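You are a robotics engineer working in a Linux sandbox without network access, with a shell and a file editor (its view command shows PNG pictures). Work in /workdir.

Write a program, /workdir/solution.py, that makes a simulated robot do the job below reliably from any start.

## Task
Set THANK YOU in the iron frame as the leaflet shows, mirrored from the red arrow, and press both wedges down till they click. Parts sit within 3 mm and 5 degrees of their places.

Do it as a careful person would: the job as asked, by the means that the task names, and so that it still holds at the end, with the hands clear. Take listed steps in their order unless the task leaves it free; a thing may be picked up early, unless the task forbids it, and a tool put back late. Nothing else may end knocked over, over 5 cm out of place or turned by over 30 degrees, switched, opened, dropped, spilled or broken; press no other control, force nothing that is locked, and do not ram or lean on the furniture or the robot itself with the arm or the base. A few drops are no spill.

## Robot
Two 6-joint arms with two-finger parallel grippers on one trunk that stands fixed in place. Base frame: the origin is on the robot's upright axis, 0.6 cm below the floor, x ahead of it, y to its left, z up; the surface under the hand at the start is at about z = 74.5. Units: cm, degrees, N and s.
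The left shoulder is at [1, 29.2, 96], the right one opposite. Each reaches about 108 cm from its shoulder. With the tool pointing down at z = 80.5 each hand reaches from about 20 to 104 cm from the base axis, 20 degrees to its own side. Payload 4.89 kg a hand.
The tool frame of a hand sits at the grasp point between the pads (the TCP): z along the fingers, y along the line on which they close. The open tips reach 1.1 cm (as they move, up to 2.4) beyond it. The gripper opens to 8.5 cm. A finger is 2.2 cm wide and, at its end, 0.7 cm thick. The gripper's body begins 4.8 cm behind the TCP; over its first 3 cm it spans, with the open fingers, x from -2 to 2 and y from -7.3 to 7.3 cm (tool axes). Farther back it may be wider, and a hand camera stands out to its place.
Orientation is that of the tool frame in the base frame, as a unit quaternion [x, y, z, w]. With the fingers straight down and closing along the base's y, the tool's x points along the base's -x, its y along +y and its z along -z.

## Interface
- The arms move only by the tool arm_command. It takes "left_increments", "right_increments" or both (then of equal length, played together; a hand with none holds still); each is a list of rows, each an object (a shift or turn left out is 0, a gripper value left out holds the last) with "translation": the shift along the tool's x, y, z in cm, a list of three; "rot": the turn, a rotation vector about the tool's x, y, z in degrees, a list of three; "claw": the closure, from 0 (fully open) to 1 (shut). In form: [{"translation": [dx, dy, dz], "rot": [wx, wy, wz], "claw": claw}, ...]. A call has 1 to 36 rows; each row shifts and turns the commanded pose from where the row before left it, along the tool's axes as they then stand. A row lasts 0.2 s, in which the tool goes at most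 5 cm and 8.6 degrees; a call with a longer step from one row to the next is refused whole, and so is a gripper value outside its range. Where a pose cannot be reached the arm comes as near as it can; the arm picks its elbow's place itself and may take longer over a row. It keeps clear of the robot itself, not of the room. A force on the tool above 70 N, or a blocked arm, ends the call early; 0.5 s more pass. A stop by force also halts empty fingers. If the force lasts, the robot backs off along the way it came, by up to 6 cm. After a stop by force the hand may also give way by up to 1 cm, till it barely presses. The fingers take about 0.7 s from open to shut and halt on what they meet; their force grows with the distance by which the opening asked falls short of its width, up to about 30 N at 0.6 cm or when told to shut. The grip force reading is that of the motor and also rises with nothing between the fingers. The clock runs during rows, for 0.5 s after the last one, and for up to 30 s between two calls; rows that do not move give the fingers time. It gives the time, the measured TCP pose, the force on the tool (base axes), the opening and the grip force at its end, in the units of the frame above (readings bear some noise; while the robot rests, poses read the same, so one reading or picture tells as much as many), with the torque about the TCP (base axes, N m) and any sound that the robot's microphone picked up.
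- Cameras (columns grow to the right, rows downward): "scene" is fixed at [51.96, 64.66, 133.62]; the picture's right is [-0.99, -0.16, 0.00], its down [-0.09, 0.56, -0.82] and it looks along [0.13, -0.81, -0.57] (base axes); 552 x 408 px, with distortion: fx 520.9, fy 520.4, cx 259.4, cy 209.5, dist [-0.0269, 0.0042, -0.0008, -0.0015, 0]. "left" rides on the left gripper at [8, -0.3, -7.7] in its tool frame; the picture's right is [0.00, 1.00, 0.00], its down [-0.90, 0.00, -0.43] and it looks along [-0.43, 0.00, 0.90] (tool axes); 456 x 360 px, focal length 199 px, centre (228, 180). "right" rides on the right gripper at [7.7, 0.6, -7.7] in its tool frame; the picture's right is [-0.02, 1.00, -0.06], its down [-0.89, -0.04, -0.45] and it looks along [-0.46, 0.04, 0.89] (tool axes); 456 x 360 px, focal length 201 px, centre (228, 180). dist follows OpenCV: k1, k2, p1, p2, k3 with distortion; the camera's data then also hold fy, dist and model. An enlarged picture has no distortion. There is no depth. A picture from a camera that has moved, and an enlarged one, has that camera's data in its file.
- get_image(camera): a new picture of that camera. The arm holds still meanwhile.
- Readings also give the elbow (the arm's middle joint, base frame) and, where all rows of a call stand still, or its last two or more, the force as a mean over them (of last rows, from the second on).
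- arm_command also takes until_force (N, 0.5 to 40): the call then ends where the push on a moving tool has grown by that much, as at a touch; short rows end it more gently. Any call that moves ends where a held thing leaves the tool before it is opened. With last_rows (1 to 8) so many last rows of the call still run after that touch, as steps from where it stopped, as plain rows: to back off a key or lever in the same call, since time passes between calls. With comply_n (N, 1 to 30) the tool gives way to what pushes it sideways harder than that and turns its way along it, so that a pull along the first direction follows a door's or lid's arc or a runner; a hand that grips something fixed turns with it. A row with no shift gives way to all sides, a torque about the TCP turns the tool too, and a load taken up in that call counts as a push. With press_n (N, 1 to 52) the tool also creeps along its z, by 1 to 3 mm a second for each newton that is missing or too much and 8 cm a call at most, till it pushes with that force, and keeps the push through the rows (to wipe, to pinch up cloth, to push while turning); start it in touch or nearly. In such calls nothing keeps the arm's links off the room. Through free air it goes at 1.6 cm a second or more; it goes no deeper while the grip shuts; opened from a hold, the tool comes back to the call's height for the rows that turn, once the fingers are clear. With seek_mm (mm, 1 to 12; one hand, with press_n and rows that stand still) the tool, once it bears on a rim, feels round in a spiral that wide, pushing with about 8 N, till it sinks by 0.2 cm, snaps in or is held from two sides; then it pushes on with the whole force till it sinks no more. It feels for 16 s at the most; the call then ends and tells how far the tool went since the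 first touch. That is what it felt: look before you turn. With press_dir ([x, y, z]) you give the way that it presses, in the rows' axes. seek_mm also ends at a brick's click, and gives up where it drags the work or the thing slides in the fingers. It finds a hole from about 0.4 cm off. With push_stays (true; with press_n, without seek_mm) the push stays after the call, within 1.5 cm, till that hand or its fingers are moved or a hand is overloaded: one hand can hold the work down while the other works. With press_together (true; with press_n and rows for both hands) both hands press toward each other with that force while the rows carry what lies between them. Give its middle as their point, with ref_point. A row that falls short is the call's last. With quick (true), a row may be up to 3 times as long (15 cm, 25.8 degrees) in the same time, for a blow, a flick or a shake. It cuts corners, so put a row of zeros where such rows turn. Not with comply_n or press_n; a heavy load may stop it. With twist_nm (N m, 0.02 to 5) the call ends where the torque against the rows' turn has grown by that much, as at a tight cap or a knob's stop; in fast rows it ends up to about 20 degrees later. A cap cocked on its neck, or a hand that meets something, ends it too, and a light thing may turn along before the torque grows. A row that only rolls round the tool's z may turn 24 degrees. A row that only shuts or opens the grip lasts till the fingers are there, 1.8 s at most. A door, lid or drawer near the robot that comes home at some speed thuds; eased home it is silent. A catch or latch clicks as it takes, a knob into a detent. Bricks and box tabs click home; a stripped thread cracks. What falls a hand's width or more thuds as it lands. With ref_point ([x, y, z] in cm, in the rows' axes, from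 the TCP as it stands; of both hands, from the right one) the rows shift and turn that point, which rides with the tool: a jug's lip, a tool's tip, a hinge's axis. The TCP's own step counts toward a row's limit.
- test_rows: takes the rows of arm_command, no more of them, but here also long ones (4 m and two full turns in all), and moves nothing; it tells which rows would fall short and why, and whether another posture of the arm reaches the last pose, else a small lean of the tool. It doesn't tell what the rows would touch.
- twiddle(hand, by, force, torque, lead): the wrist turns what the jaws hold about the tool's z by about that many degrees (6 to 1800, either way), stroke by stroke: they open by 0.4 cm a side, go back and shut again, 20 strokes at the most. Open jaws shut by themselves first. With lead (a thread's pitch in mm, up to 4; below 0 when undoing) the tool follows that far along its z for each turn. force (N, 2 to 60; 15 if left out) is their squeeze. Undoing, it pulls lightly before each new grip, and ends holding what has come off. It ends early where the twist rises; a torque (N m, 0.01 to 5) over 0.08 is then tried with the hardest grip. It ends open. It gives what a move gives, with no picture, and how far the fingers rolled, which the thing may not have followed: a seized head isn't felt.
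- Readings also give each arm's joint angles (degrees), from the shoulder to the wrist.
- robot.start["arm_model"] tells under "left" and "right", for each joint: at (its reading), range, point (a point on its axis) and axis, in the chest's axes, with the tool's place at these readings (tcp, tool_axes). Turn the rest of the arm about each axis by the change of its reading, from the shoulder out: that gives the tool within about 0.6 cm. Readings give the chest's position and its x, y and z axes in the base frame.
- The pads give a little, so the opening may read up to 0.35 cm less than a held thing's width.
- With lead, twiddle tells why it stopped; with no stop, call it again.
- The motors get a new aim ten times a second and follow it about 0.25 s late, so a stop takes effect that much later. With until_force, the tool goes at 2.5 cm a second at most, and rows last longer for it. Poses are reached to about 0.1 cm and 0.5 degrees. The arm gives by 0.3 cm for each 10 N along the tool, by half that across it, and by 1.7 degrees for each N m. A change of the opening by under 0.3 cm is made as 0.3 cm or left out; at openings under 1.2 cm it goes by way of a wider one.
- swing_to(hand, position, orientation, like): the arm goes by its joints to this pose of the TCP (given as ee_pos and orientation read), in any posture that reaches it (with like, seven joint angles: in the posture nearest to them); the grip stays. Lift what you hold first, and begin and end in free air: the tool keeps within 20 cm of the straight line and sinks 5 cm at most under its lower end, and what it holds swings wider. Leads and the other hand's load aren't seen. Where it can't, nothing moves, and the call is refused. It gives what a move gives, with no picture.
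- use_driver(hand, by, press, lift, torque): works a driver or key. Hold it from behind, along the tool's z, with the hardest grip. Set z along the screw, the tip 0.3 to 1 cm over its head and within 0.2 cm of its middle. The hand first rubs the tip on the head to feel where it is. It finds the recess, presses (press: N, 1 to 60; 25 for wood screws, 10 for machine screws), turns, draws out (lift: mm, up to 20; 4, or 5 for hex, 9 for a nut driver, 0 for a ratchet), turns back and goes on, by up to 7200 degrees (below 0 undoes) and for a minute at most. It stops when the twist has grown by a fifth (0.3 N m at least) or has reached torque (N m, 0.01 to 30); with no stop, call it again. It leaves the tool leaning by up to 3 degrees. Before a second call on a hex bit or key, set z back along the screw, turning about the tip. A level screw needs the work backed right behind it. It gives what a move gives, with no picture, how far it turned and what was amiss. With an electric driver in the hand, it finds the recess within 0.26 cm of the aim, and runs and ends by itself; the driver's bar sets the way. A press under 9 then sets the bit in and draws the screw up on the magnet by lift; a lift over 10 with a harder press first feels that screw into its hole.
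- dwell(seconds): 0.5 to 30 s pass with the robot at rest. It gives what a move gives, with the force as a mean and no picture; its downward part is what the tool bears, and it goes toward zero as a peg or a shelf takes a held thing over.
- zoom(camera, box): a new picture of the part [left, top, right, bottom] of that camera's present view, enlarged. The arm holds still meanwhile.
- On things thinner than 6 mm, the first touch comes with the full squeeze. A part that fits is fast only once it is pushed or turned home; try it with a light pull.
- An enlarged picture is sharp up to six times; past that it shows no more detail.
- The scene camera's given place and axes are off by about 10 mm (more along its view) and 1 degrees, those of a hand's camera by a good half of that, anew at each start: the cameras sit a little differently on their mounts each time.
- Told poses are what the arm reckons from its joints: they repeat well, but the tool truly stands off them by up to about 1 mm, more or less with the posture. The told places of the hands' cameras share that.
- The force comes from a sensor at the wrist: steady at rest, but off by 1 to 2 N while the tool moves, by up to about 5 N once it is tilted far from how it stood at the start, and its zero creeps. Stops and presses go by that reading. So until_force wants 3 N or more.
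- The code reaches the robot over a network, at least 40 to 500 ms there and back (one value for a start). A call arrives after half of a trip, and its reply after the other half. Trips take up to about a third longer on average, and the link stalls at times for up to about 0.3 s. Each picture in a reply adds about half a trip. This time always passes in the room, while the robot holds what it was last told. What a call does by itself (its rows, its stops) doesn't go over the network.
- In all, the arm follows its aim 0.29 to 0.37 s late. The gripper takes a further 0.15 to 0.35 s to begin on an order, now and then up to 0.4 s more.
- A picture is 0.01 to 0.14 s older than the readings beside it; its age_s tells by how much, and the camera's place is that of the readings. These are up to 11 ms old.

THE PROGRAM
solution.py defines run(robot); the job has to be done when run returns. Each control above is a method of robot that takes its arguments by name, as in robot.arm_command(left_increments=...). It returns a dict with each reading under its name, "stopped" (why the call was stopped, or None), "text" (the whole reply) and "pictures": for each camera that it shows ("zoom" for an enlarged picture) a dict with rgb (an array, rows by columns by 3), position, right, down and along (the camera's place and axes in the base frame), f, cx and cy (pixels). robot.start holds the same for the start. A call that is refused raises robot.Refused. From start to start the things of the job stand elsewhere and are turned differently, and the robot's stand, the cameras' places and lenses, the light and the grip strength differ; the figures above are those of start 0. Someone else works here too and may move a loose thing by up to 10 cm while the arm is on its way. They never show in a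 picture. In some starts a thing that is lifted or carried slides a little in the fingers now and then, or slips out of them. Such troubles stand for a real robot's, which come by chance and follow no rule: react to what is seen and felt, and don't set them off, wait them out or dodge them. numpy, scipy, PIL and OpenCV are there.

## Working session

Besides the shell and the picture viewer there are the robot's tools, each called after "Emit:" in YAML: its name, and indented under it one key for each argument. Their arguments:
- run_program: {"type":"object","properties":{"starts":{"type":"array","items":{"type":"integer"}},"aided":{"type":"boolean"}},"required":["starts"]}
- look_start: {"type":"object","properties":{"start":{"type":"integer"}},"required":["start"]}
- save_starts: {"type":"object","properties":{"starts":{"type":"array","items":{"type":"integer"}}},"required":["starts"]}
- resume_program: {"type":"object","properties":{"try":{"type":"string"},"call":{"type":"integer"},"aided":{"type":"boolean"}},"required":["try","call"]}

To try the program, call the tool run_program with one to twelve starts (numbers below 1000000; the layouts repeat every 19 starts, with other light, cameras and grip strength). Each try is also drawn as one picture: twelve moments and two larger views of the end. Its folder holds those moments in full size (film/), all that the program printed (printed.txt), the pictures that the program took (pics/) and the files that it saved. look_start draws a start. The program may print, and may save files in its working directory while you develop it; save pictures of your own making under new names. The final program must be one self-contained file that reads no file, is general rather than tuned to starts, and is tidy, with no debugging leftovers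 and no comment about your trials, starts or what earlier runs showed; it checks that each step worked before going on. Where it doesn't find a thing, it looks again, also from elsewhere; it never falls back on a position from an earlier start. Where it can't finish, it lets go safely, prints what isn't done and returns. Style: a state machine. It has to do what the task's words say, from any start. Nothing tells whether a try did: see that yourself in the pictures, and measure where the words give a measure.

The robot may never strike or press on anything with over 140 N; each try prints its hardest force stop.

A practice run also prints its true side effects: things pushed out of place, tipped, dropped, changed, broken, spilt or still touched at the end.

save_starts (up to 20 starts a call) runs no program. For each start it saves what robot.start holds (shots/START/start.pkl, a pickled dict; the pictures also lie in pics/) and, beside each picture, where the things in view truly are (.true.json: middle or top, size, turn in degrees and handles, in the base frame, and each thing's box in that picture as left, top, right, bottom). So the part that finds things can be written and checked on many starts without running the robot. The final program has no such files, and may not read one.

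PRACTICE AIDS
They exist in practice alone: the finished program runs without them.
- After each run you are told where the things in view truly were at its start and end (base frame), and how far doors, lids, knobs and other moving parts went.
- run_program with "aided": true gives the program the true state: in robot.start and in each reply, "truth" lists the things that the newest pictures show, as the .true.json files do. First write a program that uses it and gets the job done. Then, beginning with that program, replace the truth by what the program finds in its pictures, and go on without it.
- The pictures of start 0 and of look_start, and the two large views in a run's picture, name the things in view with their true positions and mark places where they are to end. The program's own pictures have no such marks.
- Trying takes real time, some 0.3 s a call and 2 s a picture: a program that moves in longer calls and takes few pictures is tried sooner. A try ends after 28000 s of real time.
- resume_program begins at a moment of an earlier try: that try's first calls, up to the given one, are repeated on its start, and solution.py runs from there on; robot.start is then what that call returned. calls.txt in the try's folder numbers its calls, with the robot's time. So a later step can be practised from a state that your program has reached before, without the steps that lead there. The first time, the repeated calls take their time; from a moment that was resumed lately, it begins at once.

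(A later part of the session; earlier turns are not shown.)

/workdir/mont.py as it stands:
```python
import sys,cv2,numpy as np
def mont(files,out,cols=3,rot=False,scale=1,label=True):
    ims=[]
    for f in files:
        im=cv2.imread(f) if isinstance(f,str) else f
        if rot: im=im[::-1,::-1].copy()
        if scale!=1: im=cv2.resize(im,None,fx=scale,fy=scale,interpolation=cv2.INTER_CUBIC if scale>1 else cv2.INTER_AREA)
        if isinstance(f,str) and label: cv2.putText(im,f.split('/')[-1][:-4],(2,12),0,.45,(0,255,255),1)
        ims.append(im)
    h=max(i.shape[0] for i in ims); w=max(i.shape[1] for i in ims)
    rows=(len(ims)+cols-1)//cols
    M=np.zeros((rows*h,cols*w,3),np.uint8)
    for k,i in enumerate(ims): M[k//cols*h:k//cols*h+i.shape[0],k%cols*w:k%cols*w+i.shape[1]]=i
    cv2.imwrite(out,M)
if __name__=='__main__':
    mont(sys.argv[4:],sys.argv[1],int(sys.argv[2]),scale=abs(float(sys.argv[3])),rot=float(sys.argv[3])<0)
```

View /workdir/tmp/a.png

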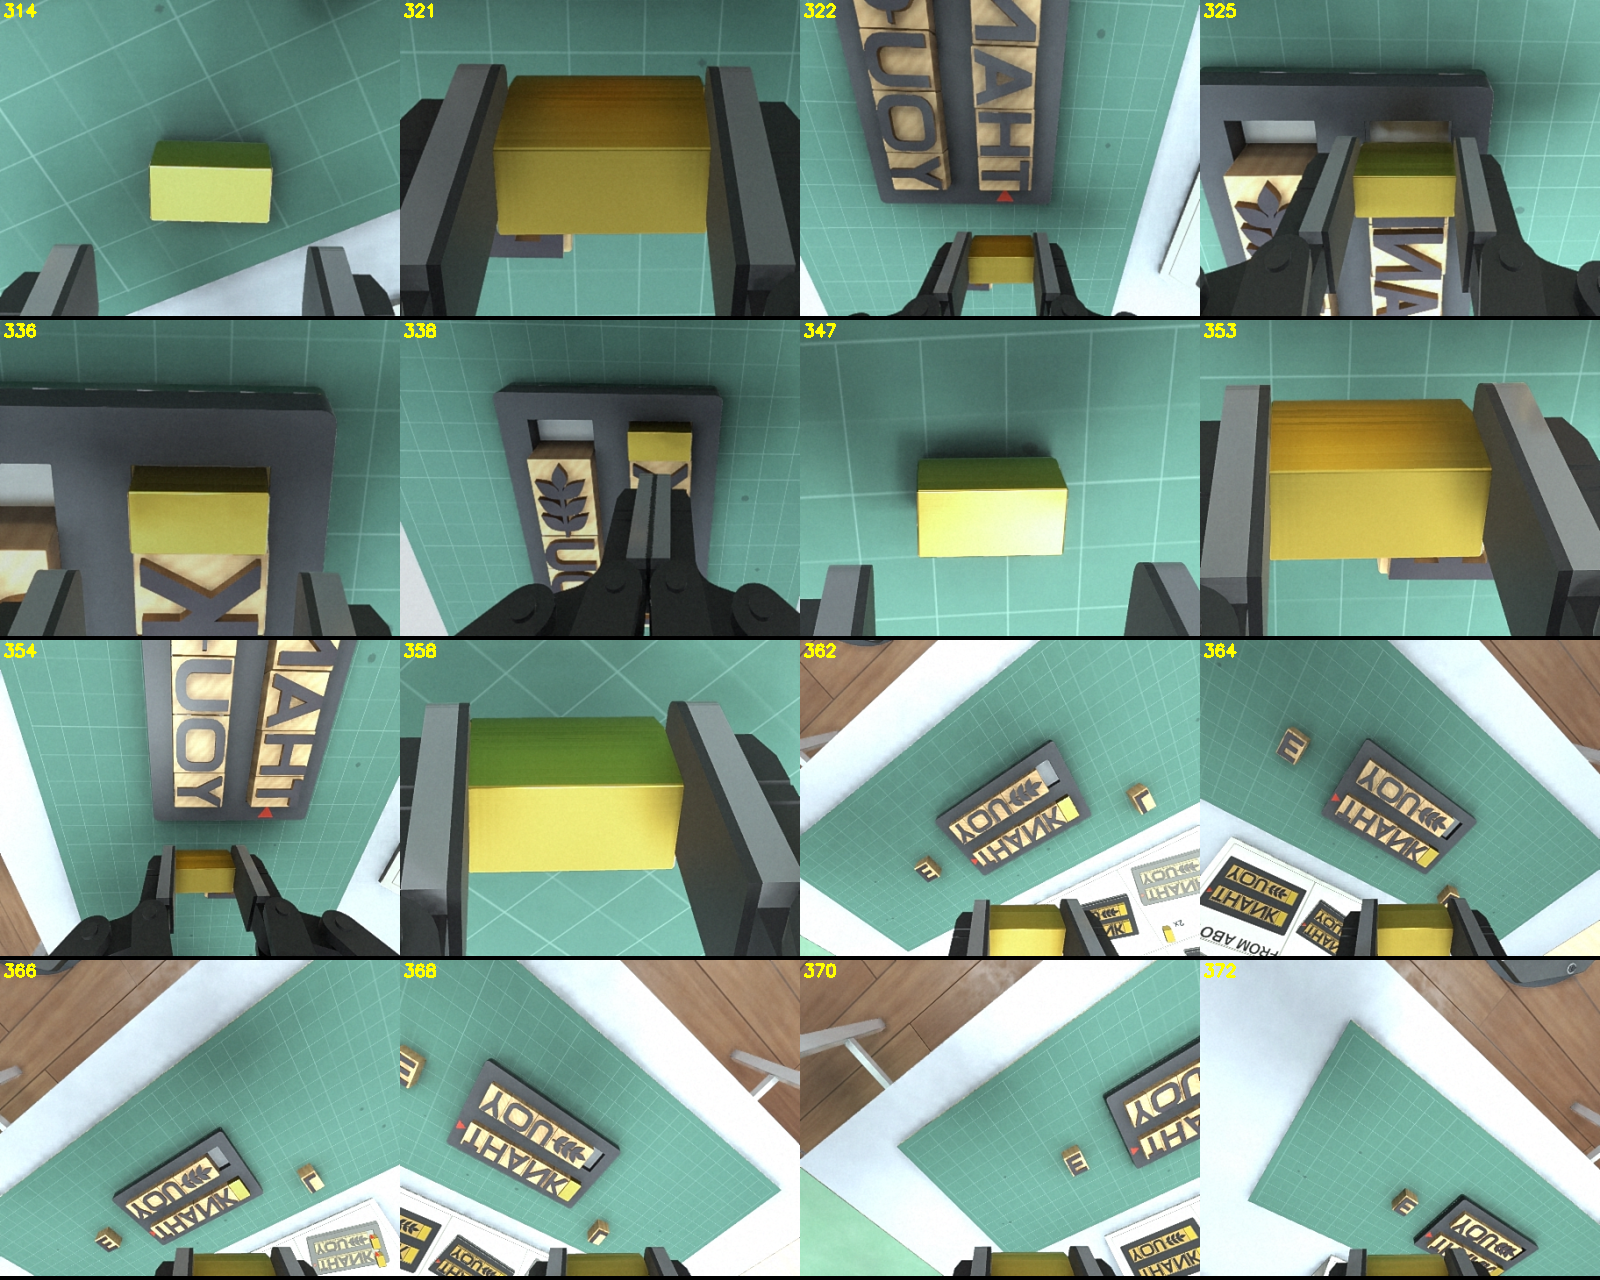

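```bash
cd /workdir && sed -n 150,293p solution.py; sed -n 340,487p solution.py; sed -n 677,696p solution.py; sed -n 782,805p solution.py; cat dev/lib.py
```

```text
WEDGE_PROFILE = [(-0.52, -1.0), (0.52, -1.0), (0.89, -0.25), (0.89, 1.09), (-0.89, 1.09), (-0.89, -0.25)]

YELLOW, GREEN, LIGHT, WARMTH = range(4)  # the layers of a picture
PLAIN = 4                                # an edge with any change of colour, not a rise in one layer
WOOD, INK = 1, 2

Edges = namedtuple("Edges", "points tangents faces")
Shape = namedtuple("Shape", "body glyph edges half")


def sample_edges(segments, spacing, margin):
    """Points along (start, end, normals of the two adjoining faces) segments."""
    points, tangents, faces = [], [], []
    for start, end, normals in segments:
        span = length(end - start) - 2 * margin
        count = int(span / spacing + 0.7)
        direction = unit(end - start)
        for index in range(count):
            points.append(start + direction * (margin + span * (index + 0.5) / count))
            tangents.append(direction)
            faces.append(normals)
    return Edges(np.array(points), np.array(tangents), np.array(faces, float))


def sides(ring):
    return zip(ring, np.roll(ring, -1, axis=0))


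@lru_cache(maxsize=None)
def part_shape(kind):
    """A part is a prism along y with its foot at z = -1, and a raised glyph on top."""
    if kind == WEDGE:
        profile, half = np.array(WEDGE_PROFILE), np.array([WIDTHS[kind] / 2, 1.68, 1.05])
    else:
        half = np.array([WIDTHS[kind] / 2, 1.7, 1.165])
        profile = SQUARE * (half[0] - BEVEL, 1.0 - BEVEL)
    ring = np.insert(profile, 1, 0.0, axis=1)
    end = np.array([0.0, half[1] - BEVEL, 0.0])
    normals = [unit(np.cross(end, b - a)) for a, b in sides(ring)]
    segments = []
    for index, (a, b) in enumerate(sides(ring)):
        segments += [(a + side, b + side, (normals[index], unit(side))) for side in (end, -end)]
        segments.append((a - end, a + end, (normals[index], normals[index - 1])))
    glyph = [at_height(np.array(outline) / 100.0, INK_Z) for outline in GLYPHS[kind]]
    segments += [(a, b, (UP, -UP)) for outline in glyph for a, b in sides(outline)]
    return Shape(np.vstack([ring + end, ring - end]), glyph, sample_edges(segments, 0.13, 0.1), half)


@lru_cache(maxsize=None)
def frame_edges():
    """The upper edges of the frame's walls, and the lower ones in the channels; the first face is the wall."""
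    rings = [(at_height(SQUARE * FRAME_HALF, 0.0), 1)]
    rings += [(at_height(SQUARE * CHANNEL_HALF + (0, y), z), -1) for y in ROW_Y for z in (0.0, -CHANNEL_DEPTH)]
    return sample_edges([(a, b, (outward * unit(np.cross(b - a, UP)), UP))
                         for ring, outward in rings for a, b in sides(ring)], 0.2, 0.5)


class Thing:
    """A model at a pose, with a scale and the share of its edges that its last fit found."""

    def __init__(self, kind, pose, scale, quality=0.0):
        self.kind, self.pose, self.scale, self.quality = kind, pose, scale, quality

    @property
    def position(self):
        return self.pose[:3, 3]

    def moved(self, pose, scale=None):
        return type(self)(self.kind, pose, scale or self.scale, self.quality)

    def world(self, points):
        return carry(self.pose, np.asarray(points) * self.scale)

    def seen_edges(self, edges, view):
        """Edge points, their pixels, their normals there, and how squarely their faces are seen."""
        rotation = self.pose[:3, :3]
        points = self.world(edges.points)
        pixels = view.project(points)
        along = unit(view.project(points + 0.01 * edges.tangents @ rotation.T) - pixels)
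        facing = np.einsum("nfi,ni->nf", edges.faces, unit(view.position - points) @ rotation)
        return points, pixels, along[:, ::-1] * (-1, 1), facing


def fill(image, polygons, value):
    cv2.fillPoly(image, [np.round(polygon * 16).astype(np.int32) for polygon in polygons], value, shift=4)


def hull(pixels):
    return cv2.convexHull(pixels.astype(np.float32))[:, 0]


class Part(Thing):
    """A letter block, the sprig block or a wedge."""

    @property
    def shape(self):
        return part_shape(self.kind)

    def box(self):
        half = self.shape.half
        return Box(self.pose @ shift(UP * (half[2] - 1.0) * self.scale), half * self.scale)

    def twins(self):
        """The poses in which the part looks the same."""
        return [self.pose @ turn(z=z) for z in ((0, 180) if self.kind in SYMMETRIC else (0,))]

    def slope(self):
        """The turn by which the part is off lying level on one of its faces."""
        axis = self.pose[:3, np.abs(self.pose[2, :3]).argmax()]
        sine = np.cross(UP, axis * np.sign(axis[2]))
        return unit(sine) * np.degrees(np.arcsin(length(sine)))

    def levelled(self):
        return self.moved(placed(turn(*-self.slope()) @ self.pose, self.position))

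    def angle_to(self, pose):
        return min(length(turn_vector(inverse(twin) @ pose)) for twin in self.twins())

    def paint(self, view, relief=True):
        """A picture of WOOD and INK labels as the view would show the part."""
        labels = np.zeros(view.seen.shape, np.uint8)
        fill(labels, [hull(view.project(self.world(self.shape.body)))], WOOD)
        faces = [view.project(self.world(outline)) for outline in self.shape.glyph]
        if relief:
            for outline, face in zip(self.shape.glyph, faces):
                foot = view.project(self.world(at_height(outline[:, :2], 1.0)))
                for wall in np.stack([face, np.roll(face, 1, 0), np.roll(foot, 1, 0), foot], axis=1):
                    fill(labels, [wall], WOOD)
        if faces and (view.position - self.world(UP * INK_Z)) @ self.pose[:3, 2] > 0:
            fill(labels, faces, INK)
        return labels

    def outline(self, view):
        """Visible edge points, their normals in the picture and what rises along these."""
        points, pixels, normals, facing = self.seen_edges(self.shape.edges, view)
        labels = self.paint(view)
        step = normals * max(2.0, 0.06 * view.density(self.position))
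        ahead, behind = (view.pick(labels, pixels + side) == WOOD for side in (step, -step))
        faces = self.shape.edges.faces
        crease = ahead & behind & (facing.min(axis=1) > 0.15) & ((faces[:, 0] * faces[:, 1]).sum(axis=1) < 0.7)
        keep = ((ahead != behind) & (facing.max(axis=1) > 0)) | crease
        normals = np.where(ahead[:, None], normals, -normals)
        return points[keep], normals[keep], np.where(crease, PLAIN, YELLOW)[keep]



SLOTS = leaflet_slots()


# ------------------------------------------------------------------------------------------------
# Vision

FINE = 0.0  # a search for edges within two pixels only
UNUSABLE_PICTURE = (ValueError, IndexError, ArithmeticError, cv2.error)  # what a fit to an empty view may raise


class View:
    """A picture with its pinhole camera; `seen` is false where something known hides the scene."""

    def __init__(self, rgb, pose, f, centre, white, seen=None):
        self.rgb, self.pose, self.f, self.centre, self.white = rgb, pose, f, np.array(centre), white
        self.position, self.axes = pose[:3, 3], pose[:3, :3]
        self.seen = np.ones(rgb.shape[:2], np.uint8) if seen is None else seen

    def project(self, points):
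        local = (points - self.position) @ self.axes
        return self.f * local[..., :2] / np.maximum(local[..., 2:], 0.5) + self.centre

    def density(self, points):
        """Pixels to the centimetre at these points."""
        return self.f / np.maximum((points - self.position) @ self.axes[:, 2], 0.5)

    def at_level(self, pixels, z):
        """Where the rays through these pixels reach the height z."""
        rays = at_height((np.atleast_2d(pixels) - self.centre) / self.f, 1.0) @ self.axes.T
        return self.position + rays * (z - self.position[2]) / rays[:, 2:]

    def without(self, bodies):
        """The view less what the convex hulls of these sets of points cover."""
        seen = self.seen.copy()
        for points in bodies:
            fill(seen, [hull(self.project(points))], 0)
        return View(self.rgb, self.pose, self.f, self.centre, self.white, seen)

    def facing(self, plane, half, density):
        """The view resampled to look squarely at a rectangle about the origin of the pose `plane`."""
        pose = placed(plane @ turn(x=180), self.position)
        local = carry(inverse(pose), plane[:3, 3])
        size = np.round(2 * density * np.asarray(half)).astype(int)
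        f, centre = density * local[2], (size - 1) / 2 - density * local[:2]
        own, new = (np.array([[k, 0, c[0]], [0, k, c[1]], [0, 0, 1]]) for k, c in
                    ((self.f, self.centre), (f, centre)))
        warp = own @ self.axes.T @ pose[:3, :3] @ inverse(new)
        blurred = cv2.GaussianBlur(self.rgb, (0, 0), max(0.3, 0.3 * self.density(plane[:3, 3]) / density))
        rgb, seen = (cv2.warpPerspective(image, warp, tuple(size), flags=cv2.INTER_LINEAR | cv2.WARP_INVERSE_MAP)
                     for image in (blurred, self.seen))
        return View(rgb, pose, f, centre, self.white, seen)

    @staticmethod
    def pick(image, pixels, interpolation=cv2.INTER_NEAREST):
        grid = pixels.reshape(len(pixels), -1, 2).astype(np.float32)
        return cv2.remap(image, grid, None, interpolation).reshape(pixels.shape[:-1] + image.shape[2:])

    @cached_property
    def layers(self):
        """Per pixel: how much it looks like wood or brass, and like the board; its log lightness and warmth."""
        red, green, blue = cv2.split(np.log(self.rgb / self.white.astype(np.float32) + 6.0))
        yellow = np.clip((np.minimum(green - blue, 0.7 * (red - blue)) - 0.08) / 0.2, 0, 1)
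        bright = np.log(self.rgb[..., :2].mean(axis=2) + 6.0)
        glare = np.clip((bright - max(bright.max(), np.log(200.0)) + 0.15) / 0.07, 0, 1).astype(np.float32)
        yellow = np.maximum(yellow, 0.5 * glare)
        board = np.clip((green - red - 0.05) / 0.12, 0, 1) * (1 - yellow)
        return cv2.merge([yellow, board, (red + green + blue) / 3, red - blue])

    def find_edges(self, points, normals, rises, reach):
        """How far along the normals (cm) the picture's edges lie, and which of them were found."""
        density = self.density(points)
        span = np.ceil(max(2.0, reach * np.median(density)))
        stride = max(0.5, span / 16)
        steps = np.arange(-span - 2 * stride, span + 2.1 * stride, stride)
        lines = self.project(points)[:, None] + normals[:, None] * steps[:, None]
        rows = np.arange(len(points))
        if reach == FINE:
            profile = self.pick(self.rgb, lines, cv2.INTER_LINEAR)
            contrast = length(profile[:, 4:] - profile[:, :-4]) / 9.0
        else:
            profile = self.pick(self.layers, lines, cv2.INTER_LINEAR)[rows, :, np.minimum(rises, LIGHT)]
            contrast = (profile[:, 4:] - profile[:, :-4]) / 0.1
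        seen = self.pick(self.seen, lines)
        contrast = contrast * seen[:, 4:] * seen[:, :-4]
        steps = steps[2:-2]
        best = np.clip((contrast * (1 - 0.4 * np.abs(steps) / span)).argmax(axis=1), 1, len(steps) - 2)
        before, peak, after = (contrast[rows, best + side] for side in (-1, 0, 1))
        between = 0.5 * (before - after) / np.minimum(before - 2 * peak + after, -1e-6)
        found = (peak > 1.0) & (np.abs(between) < 2.0) & ((rises != PLAIN) | (reach == FINE))
        return (steps[best] + stride * between) / density, found

    def visible_outline(self, thing):
        points, normals, rises = thing.outline(self)
        if len(points) == 0:
            return points, normals, rises
        across = self.project(points)[:, None] + normals[:, None] * np.array([[-3.0], [3.0]])
        keep = self.pick(self.seen, across).all(axis=1)
        return points[keep], normals[keep], rises[keep]


# How far a fit may move a model: x, y, z (cm), turns about them (radians), log scale.
ANY_POSE = np.array([1.0, 1.0, 1.0, 0.4, 0.4, 0.4, 1e-6])
LEVEL_POSE = np.array([2.0, 2.0, 3.0, 0.02, 0.02, 0.2, 1e-6])
RESTING_POSE = np.array([1.0, 1.0, 0.1, 1e-6, 1e-6, 0.3, 1e-6])
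HELD_POSE = np.array([1.0, 0.1, 1.0, 0.002, 0.004, 0.02, 1e-6])  # in the tool's axes
SLID_POSE = np.array([1.0, 0.1, 1.0, 0.002, 0.4, 0.02, 1e-6])
NEARBY_POSE = np.array([0.1, 0.1, 0.05, 0.002, 0.002, 0.02, 1e-6])
ANY_SIZE = np.array([0.0, 0.0, 0.0, 0.0, 0.0, 0.0, 0.1])
FAR_REACHES = (0.6, 0.45, 0.3, 0.2, 0.1, FINE, FINE)
NEAR_REACHES = (0.2, 0.1, FINE, FINE)


def fit(thing, views, reaches, freedom, axes=np.eye(3)):
    """Pulls the model's outline onto the edges in the views, looking as far as each reach in turn."""
    total = np.zeros(7)
    for reach in reaches:
        slopes, misses, tolerances, expected = [], [], [], 0
        for view in views:
            points, normals, rises = view.visible_outline(thing)
            if len(points) == 0:
                continue
            expected += len(points)
            miss, found = view.find_edges(points, normals, rises, reach)
            points, normals = points[found], normals[found]
            rays = (view.project(points) - view.centre) / view.f
            push = np.column_stack([normals, -(normals * rays).sum(axis=1)]) @ view.axes.T
            arms = points - thing.position
            slopes.append(np.column_stack([push @ axes, np.cross(arms, push) @ axes, (arms * push).sum(axis=1)]))
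            misses.append(miss[found])
            tolerances.append(np.maximum(0.03, 1.2 / view.density(points)))
        if sum(map(len, misses)) < 15:
            return type(thing)(thing.kind, thing.pose, thing.scale)
        slopes, misses, tolerances = np.vstack(slopes), np.concatenate(misses), np.concatenate(tolerances)
        noise = np.maximum(reach, tolerances)
        step = np.zeros(7)
        for softness in (1.0, 0.5, 0.3, 0.3):
            weights = 1 / (1 + ((misses - slopes @ step) / (softness * noise)) ** 2) / (2 * noise) ** 2
            step = np.linalg.solve(slopes.T @ (slopes * weights[:, None]) + np.diag(freedom ** -2),
                                   slopes.T @ (misses * weights) - total / freedom ** 2)
        total += step
        pose = placed(turn(*np.degrees(axes @ step[3:6])) @ thing.pose, thing.position + axes @ step[:3])
        thing = thing.moved(pose, thing.scale * np.exp(step[6]))
        thing.quality = np.count_nonzero(np.abs(misses - slopes @ step) < tolerances) / expected
    return thing


def widened(image, pixels):
    return cv2.dilate(image, np.ones((2 * int(pixels) + 1,) * 2))


def mismatch(part, view):
    """How badly the part explains the view: the share of wrong pixels, and some for edges not found."""
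    part = fit(part, [view], NEAR_REACHES, NEARBY_POSE)
    labels = part.paint(view)
    shown = np.count_nonzero(labels * view.seen)
    if shown <= 0.3 * np.count_nonzero(labels):
        return 1.0
    rim = widened(labels, 0.25 * view.density(part.position)) > 0
    yellow, green, light, _ = cv2.split(view.layers)
    lit = np.clip((light - light[labels > 0].max() + 1.5) / 0.4, 0, 1)  # dark ink may mirror the green board
    wrong = np.choose(labels, [np.maximum(2 * yellow - 1, 0) * rim, np.maximum(1 - 2 * yellow, green),
                               np.maximum(yellow, green * lit)])
    return (wrong * view.seen).sum() / shown + 0.15 * (1 - part.quality)


def distinct(parts, angle):
    def isolated(self, view, part, others):
        """The view without the other parts, save where this one hides them, and without its sunken foot."""
        distance = length(part.position - view.position)
        nearer = [length(other.position - view.position) < distance for other in others]
        bodies = [other.box().corners() for other in others]
        alone, whole = view.without(bodies), part.paint(view) > 0
        alone.seen |= view.without(itertools.compress(bodies, nearer)).seen & whole
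        if self.frame.box().plan_distance(part.position) < 0:
            upper = np.maximum(part.box().corners(), (-np.inf, -np.inf, self.frame.position[2] + 0.2))
            beside = view.without([upper]).seen
            alone.seen &= 1 - (beside & widened(beside & whole, 0.3 * view.density(part.position)))
        return alone

    def rate(self, guess, views, others, reaches=FAR_REACHES):
        """The guess fitted to the views, and its mismatch."""
        part = fit_resting(guess, [self.isolated(view, guess, others) for view in views], reaches)
        return part, np.mean([mismatch(part, self.isolated(view, part, others)) for view in views])

    def confirm(self, known, views):
        """The part as the views show it, if it is still about where it was thought to be; else None."""
        part, wrong = self.rate(known, views, self.others(known))
        still = length(part.position - known.position) < SAME_PLACE and part.angle_to(known.pose) < 8.0
        return part if wrong < FAIR_MATCH and still else None

import os
os.environ.setdefault('OMP_NUM_THREADS','1'); os.environ.setdefault('OPENBLAS_NUM_THREADS','1')
import glob,pickle,time,sys,json
sys.path.insert(0,'/workdir')
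for _f in sorted(glob.glob('/workdir/dev/src/[0-9]*.py')):
    exec(compile(open(_f).read(),_f,'exec'))
from mont import mont
np.set_printoptions(suppress=True,linewidth=200,precision=2)
def load(s):
    f=sorted(glob.glob(f'/workdir/runs/*_start{s}/data.pkl'))[-1]
    return pickle.load(open(f,'rb'))
def V(d):
    rgb=cv2.GaussianBlur(d['rgb'].astype(np.float32),(0,0),0.8)
    h,w=rgb.shape[:2]
    return View(rgb,d['pose'],d['f'],d['centre'],d['white'],np.unpackbits(d['seen'])[:h*w].reshape(h,w))
def bgr(v): return np.clip(v.rgb,0,255).astype(np.uint8)[...,::-1].copy()
def kind_of(t):
    n=t['name']
    if n.startswith('letter'): return n.split()[1].upper()
    if 'sprig' in n: return 'sprig'
    if 'wedge' in n: return 'wedge'
def draw(im,v,thing,col=(0,0,255),k=1):
    p,n,r=v.visible_outline(thing)
    for q in v.project(p) if len(p) else []:
        x,y=np.round((q+.5)*k-.5).astype(int)
        if 0<=x<im.shape[1] and 0<=y<im.shape[0]: im[y,x]=col
    return im
DS=[1,3,4,5,7,9,12,16,21,24]
def truths(D):
    TT={}
    for d in D['cal']+[x['over'] for c,T,st in D['scan'] for x in st]:
        for t in d['truth']: TT[t['name'],tuple(t['centre'])]=t
    return list(TT.values())
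exec(open('/workdir/dev/replay.py').read())
def zooms(r): return sorted(glob.glob(f'/workdir/runs/{r}/pics/*_zoom.png'),key=lambda f:int(f.split('/')[-1].split('_')[0]))
class Case:
    def __init__(s,d,files,run):
        s.__dict__.update(d); s.files=files; s.raw=d['views']; del s.views; s.n=s.raw[-1]['n']; s.run=run
        S=s.S=Bench([]); S.frame=d['frame'] and Frame(*d['frame']); S.loose=[Part(*p) for p in d['loose']]; S.filled=[SLOTS[i] for i in d['filled']]
        S.board=d['board'] and Box(*d['board']); S.leaflet=d['leaflet'] and Box(*d['leaflet'])
        s.held=d['held'] and Part(*d['held']); s.part=d.get('part') and Part(*d['part'])
    @cached_property
    def views(s): return [V({**d,'rgb':cv2.imread(s.files[d['n']-1])[...,::-1]}) for d in s.raw]
def cases(pattern,c=None):
    for f in sorted(glob.glob(f'/workdir/runs/{pattern}/cases.pkl')):
        r=f.split('/')[-2]; files=zooms(r)
        for d in pickle.load(open(f,'rb')):
            if c in (None,d['c']): yield Case(d,files,r)
def dots(v,f,text=''):
    im=bgr(v); im[v.seen==0]=(im[v.seen==0]*.7+(50,0,0)).astype(np.uint8)
    p,n,r=v.visible_outline(f)
    if len(p):
        miss,found=v.find_edges(p,n,r,FINE); ok=found&(np.abs(miss)<np.maximum(.03,1.2/v.density(p)))
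        for q,o in zip(v.project(p),ok): cv2.circle(im,tuple(np.round(q).astype(int)),1,(0,255,0) if o else (0,0,255),-1)
    cv2.putText(im,text,(2,16),0,.55,(0,255,255),2); return im
```

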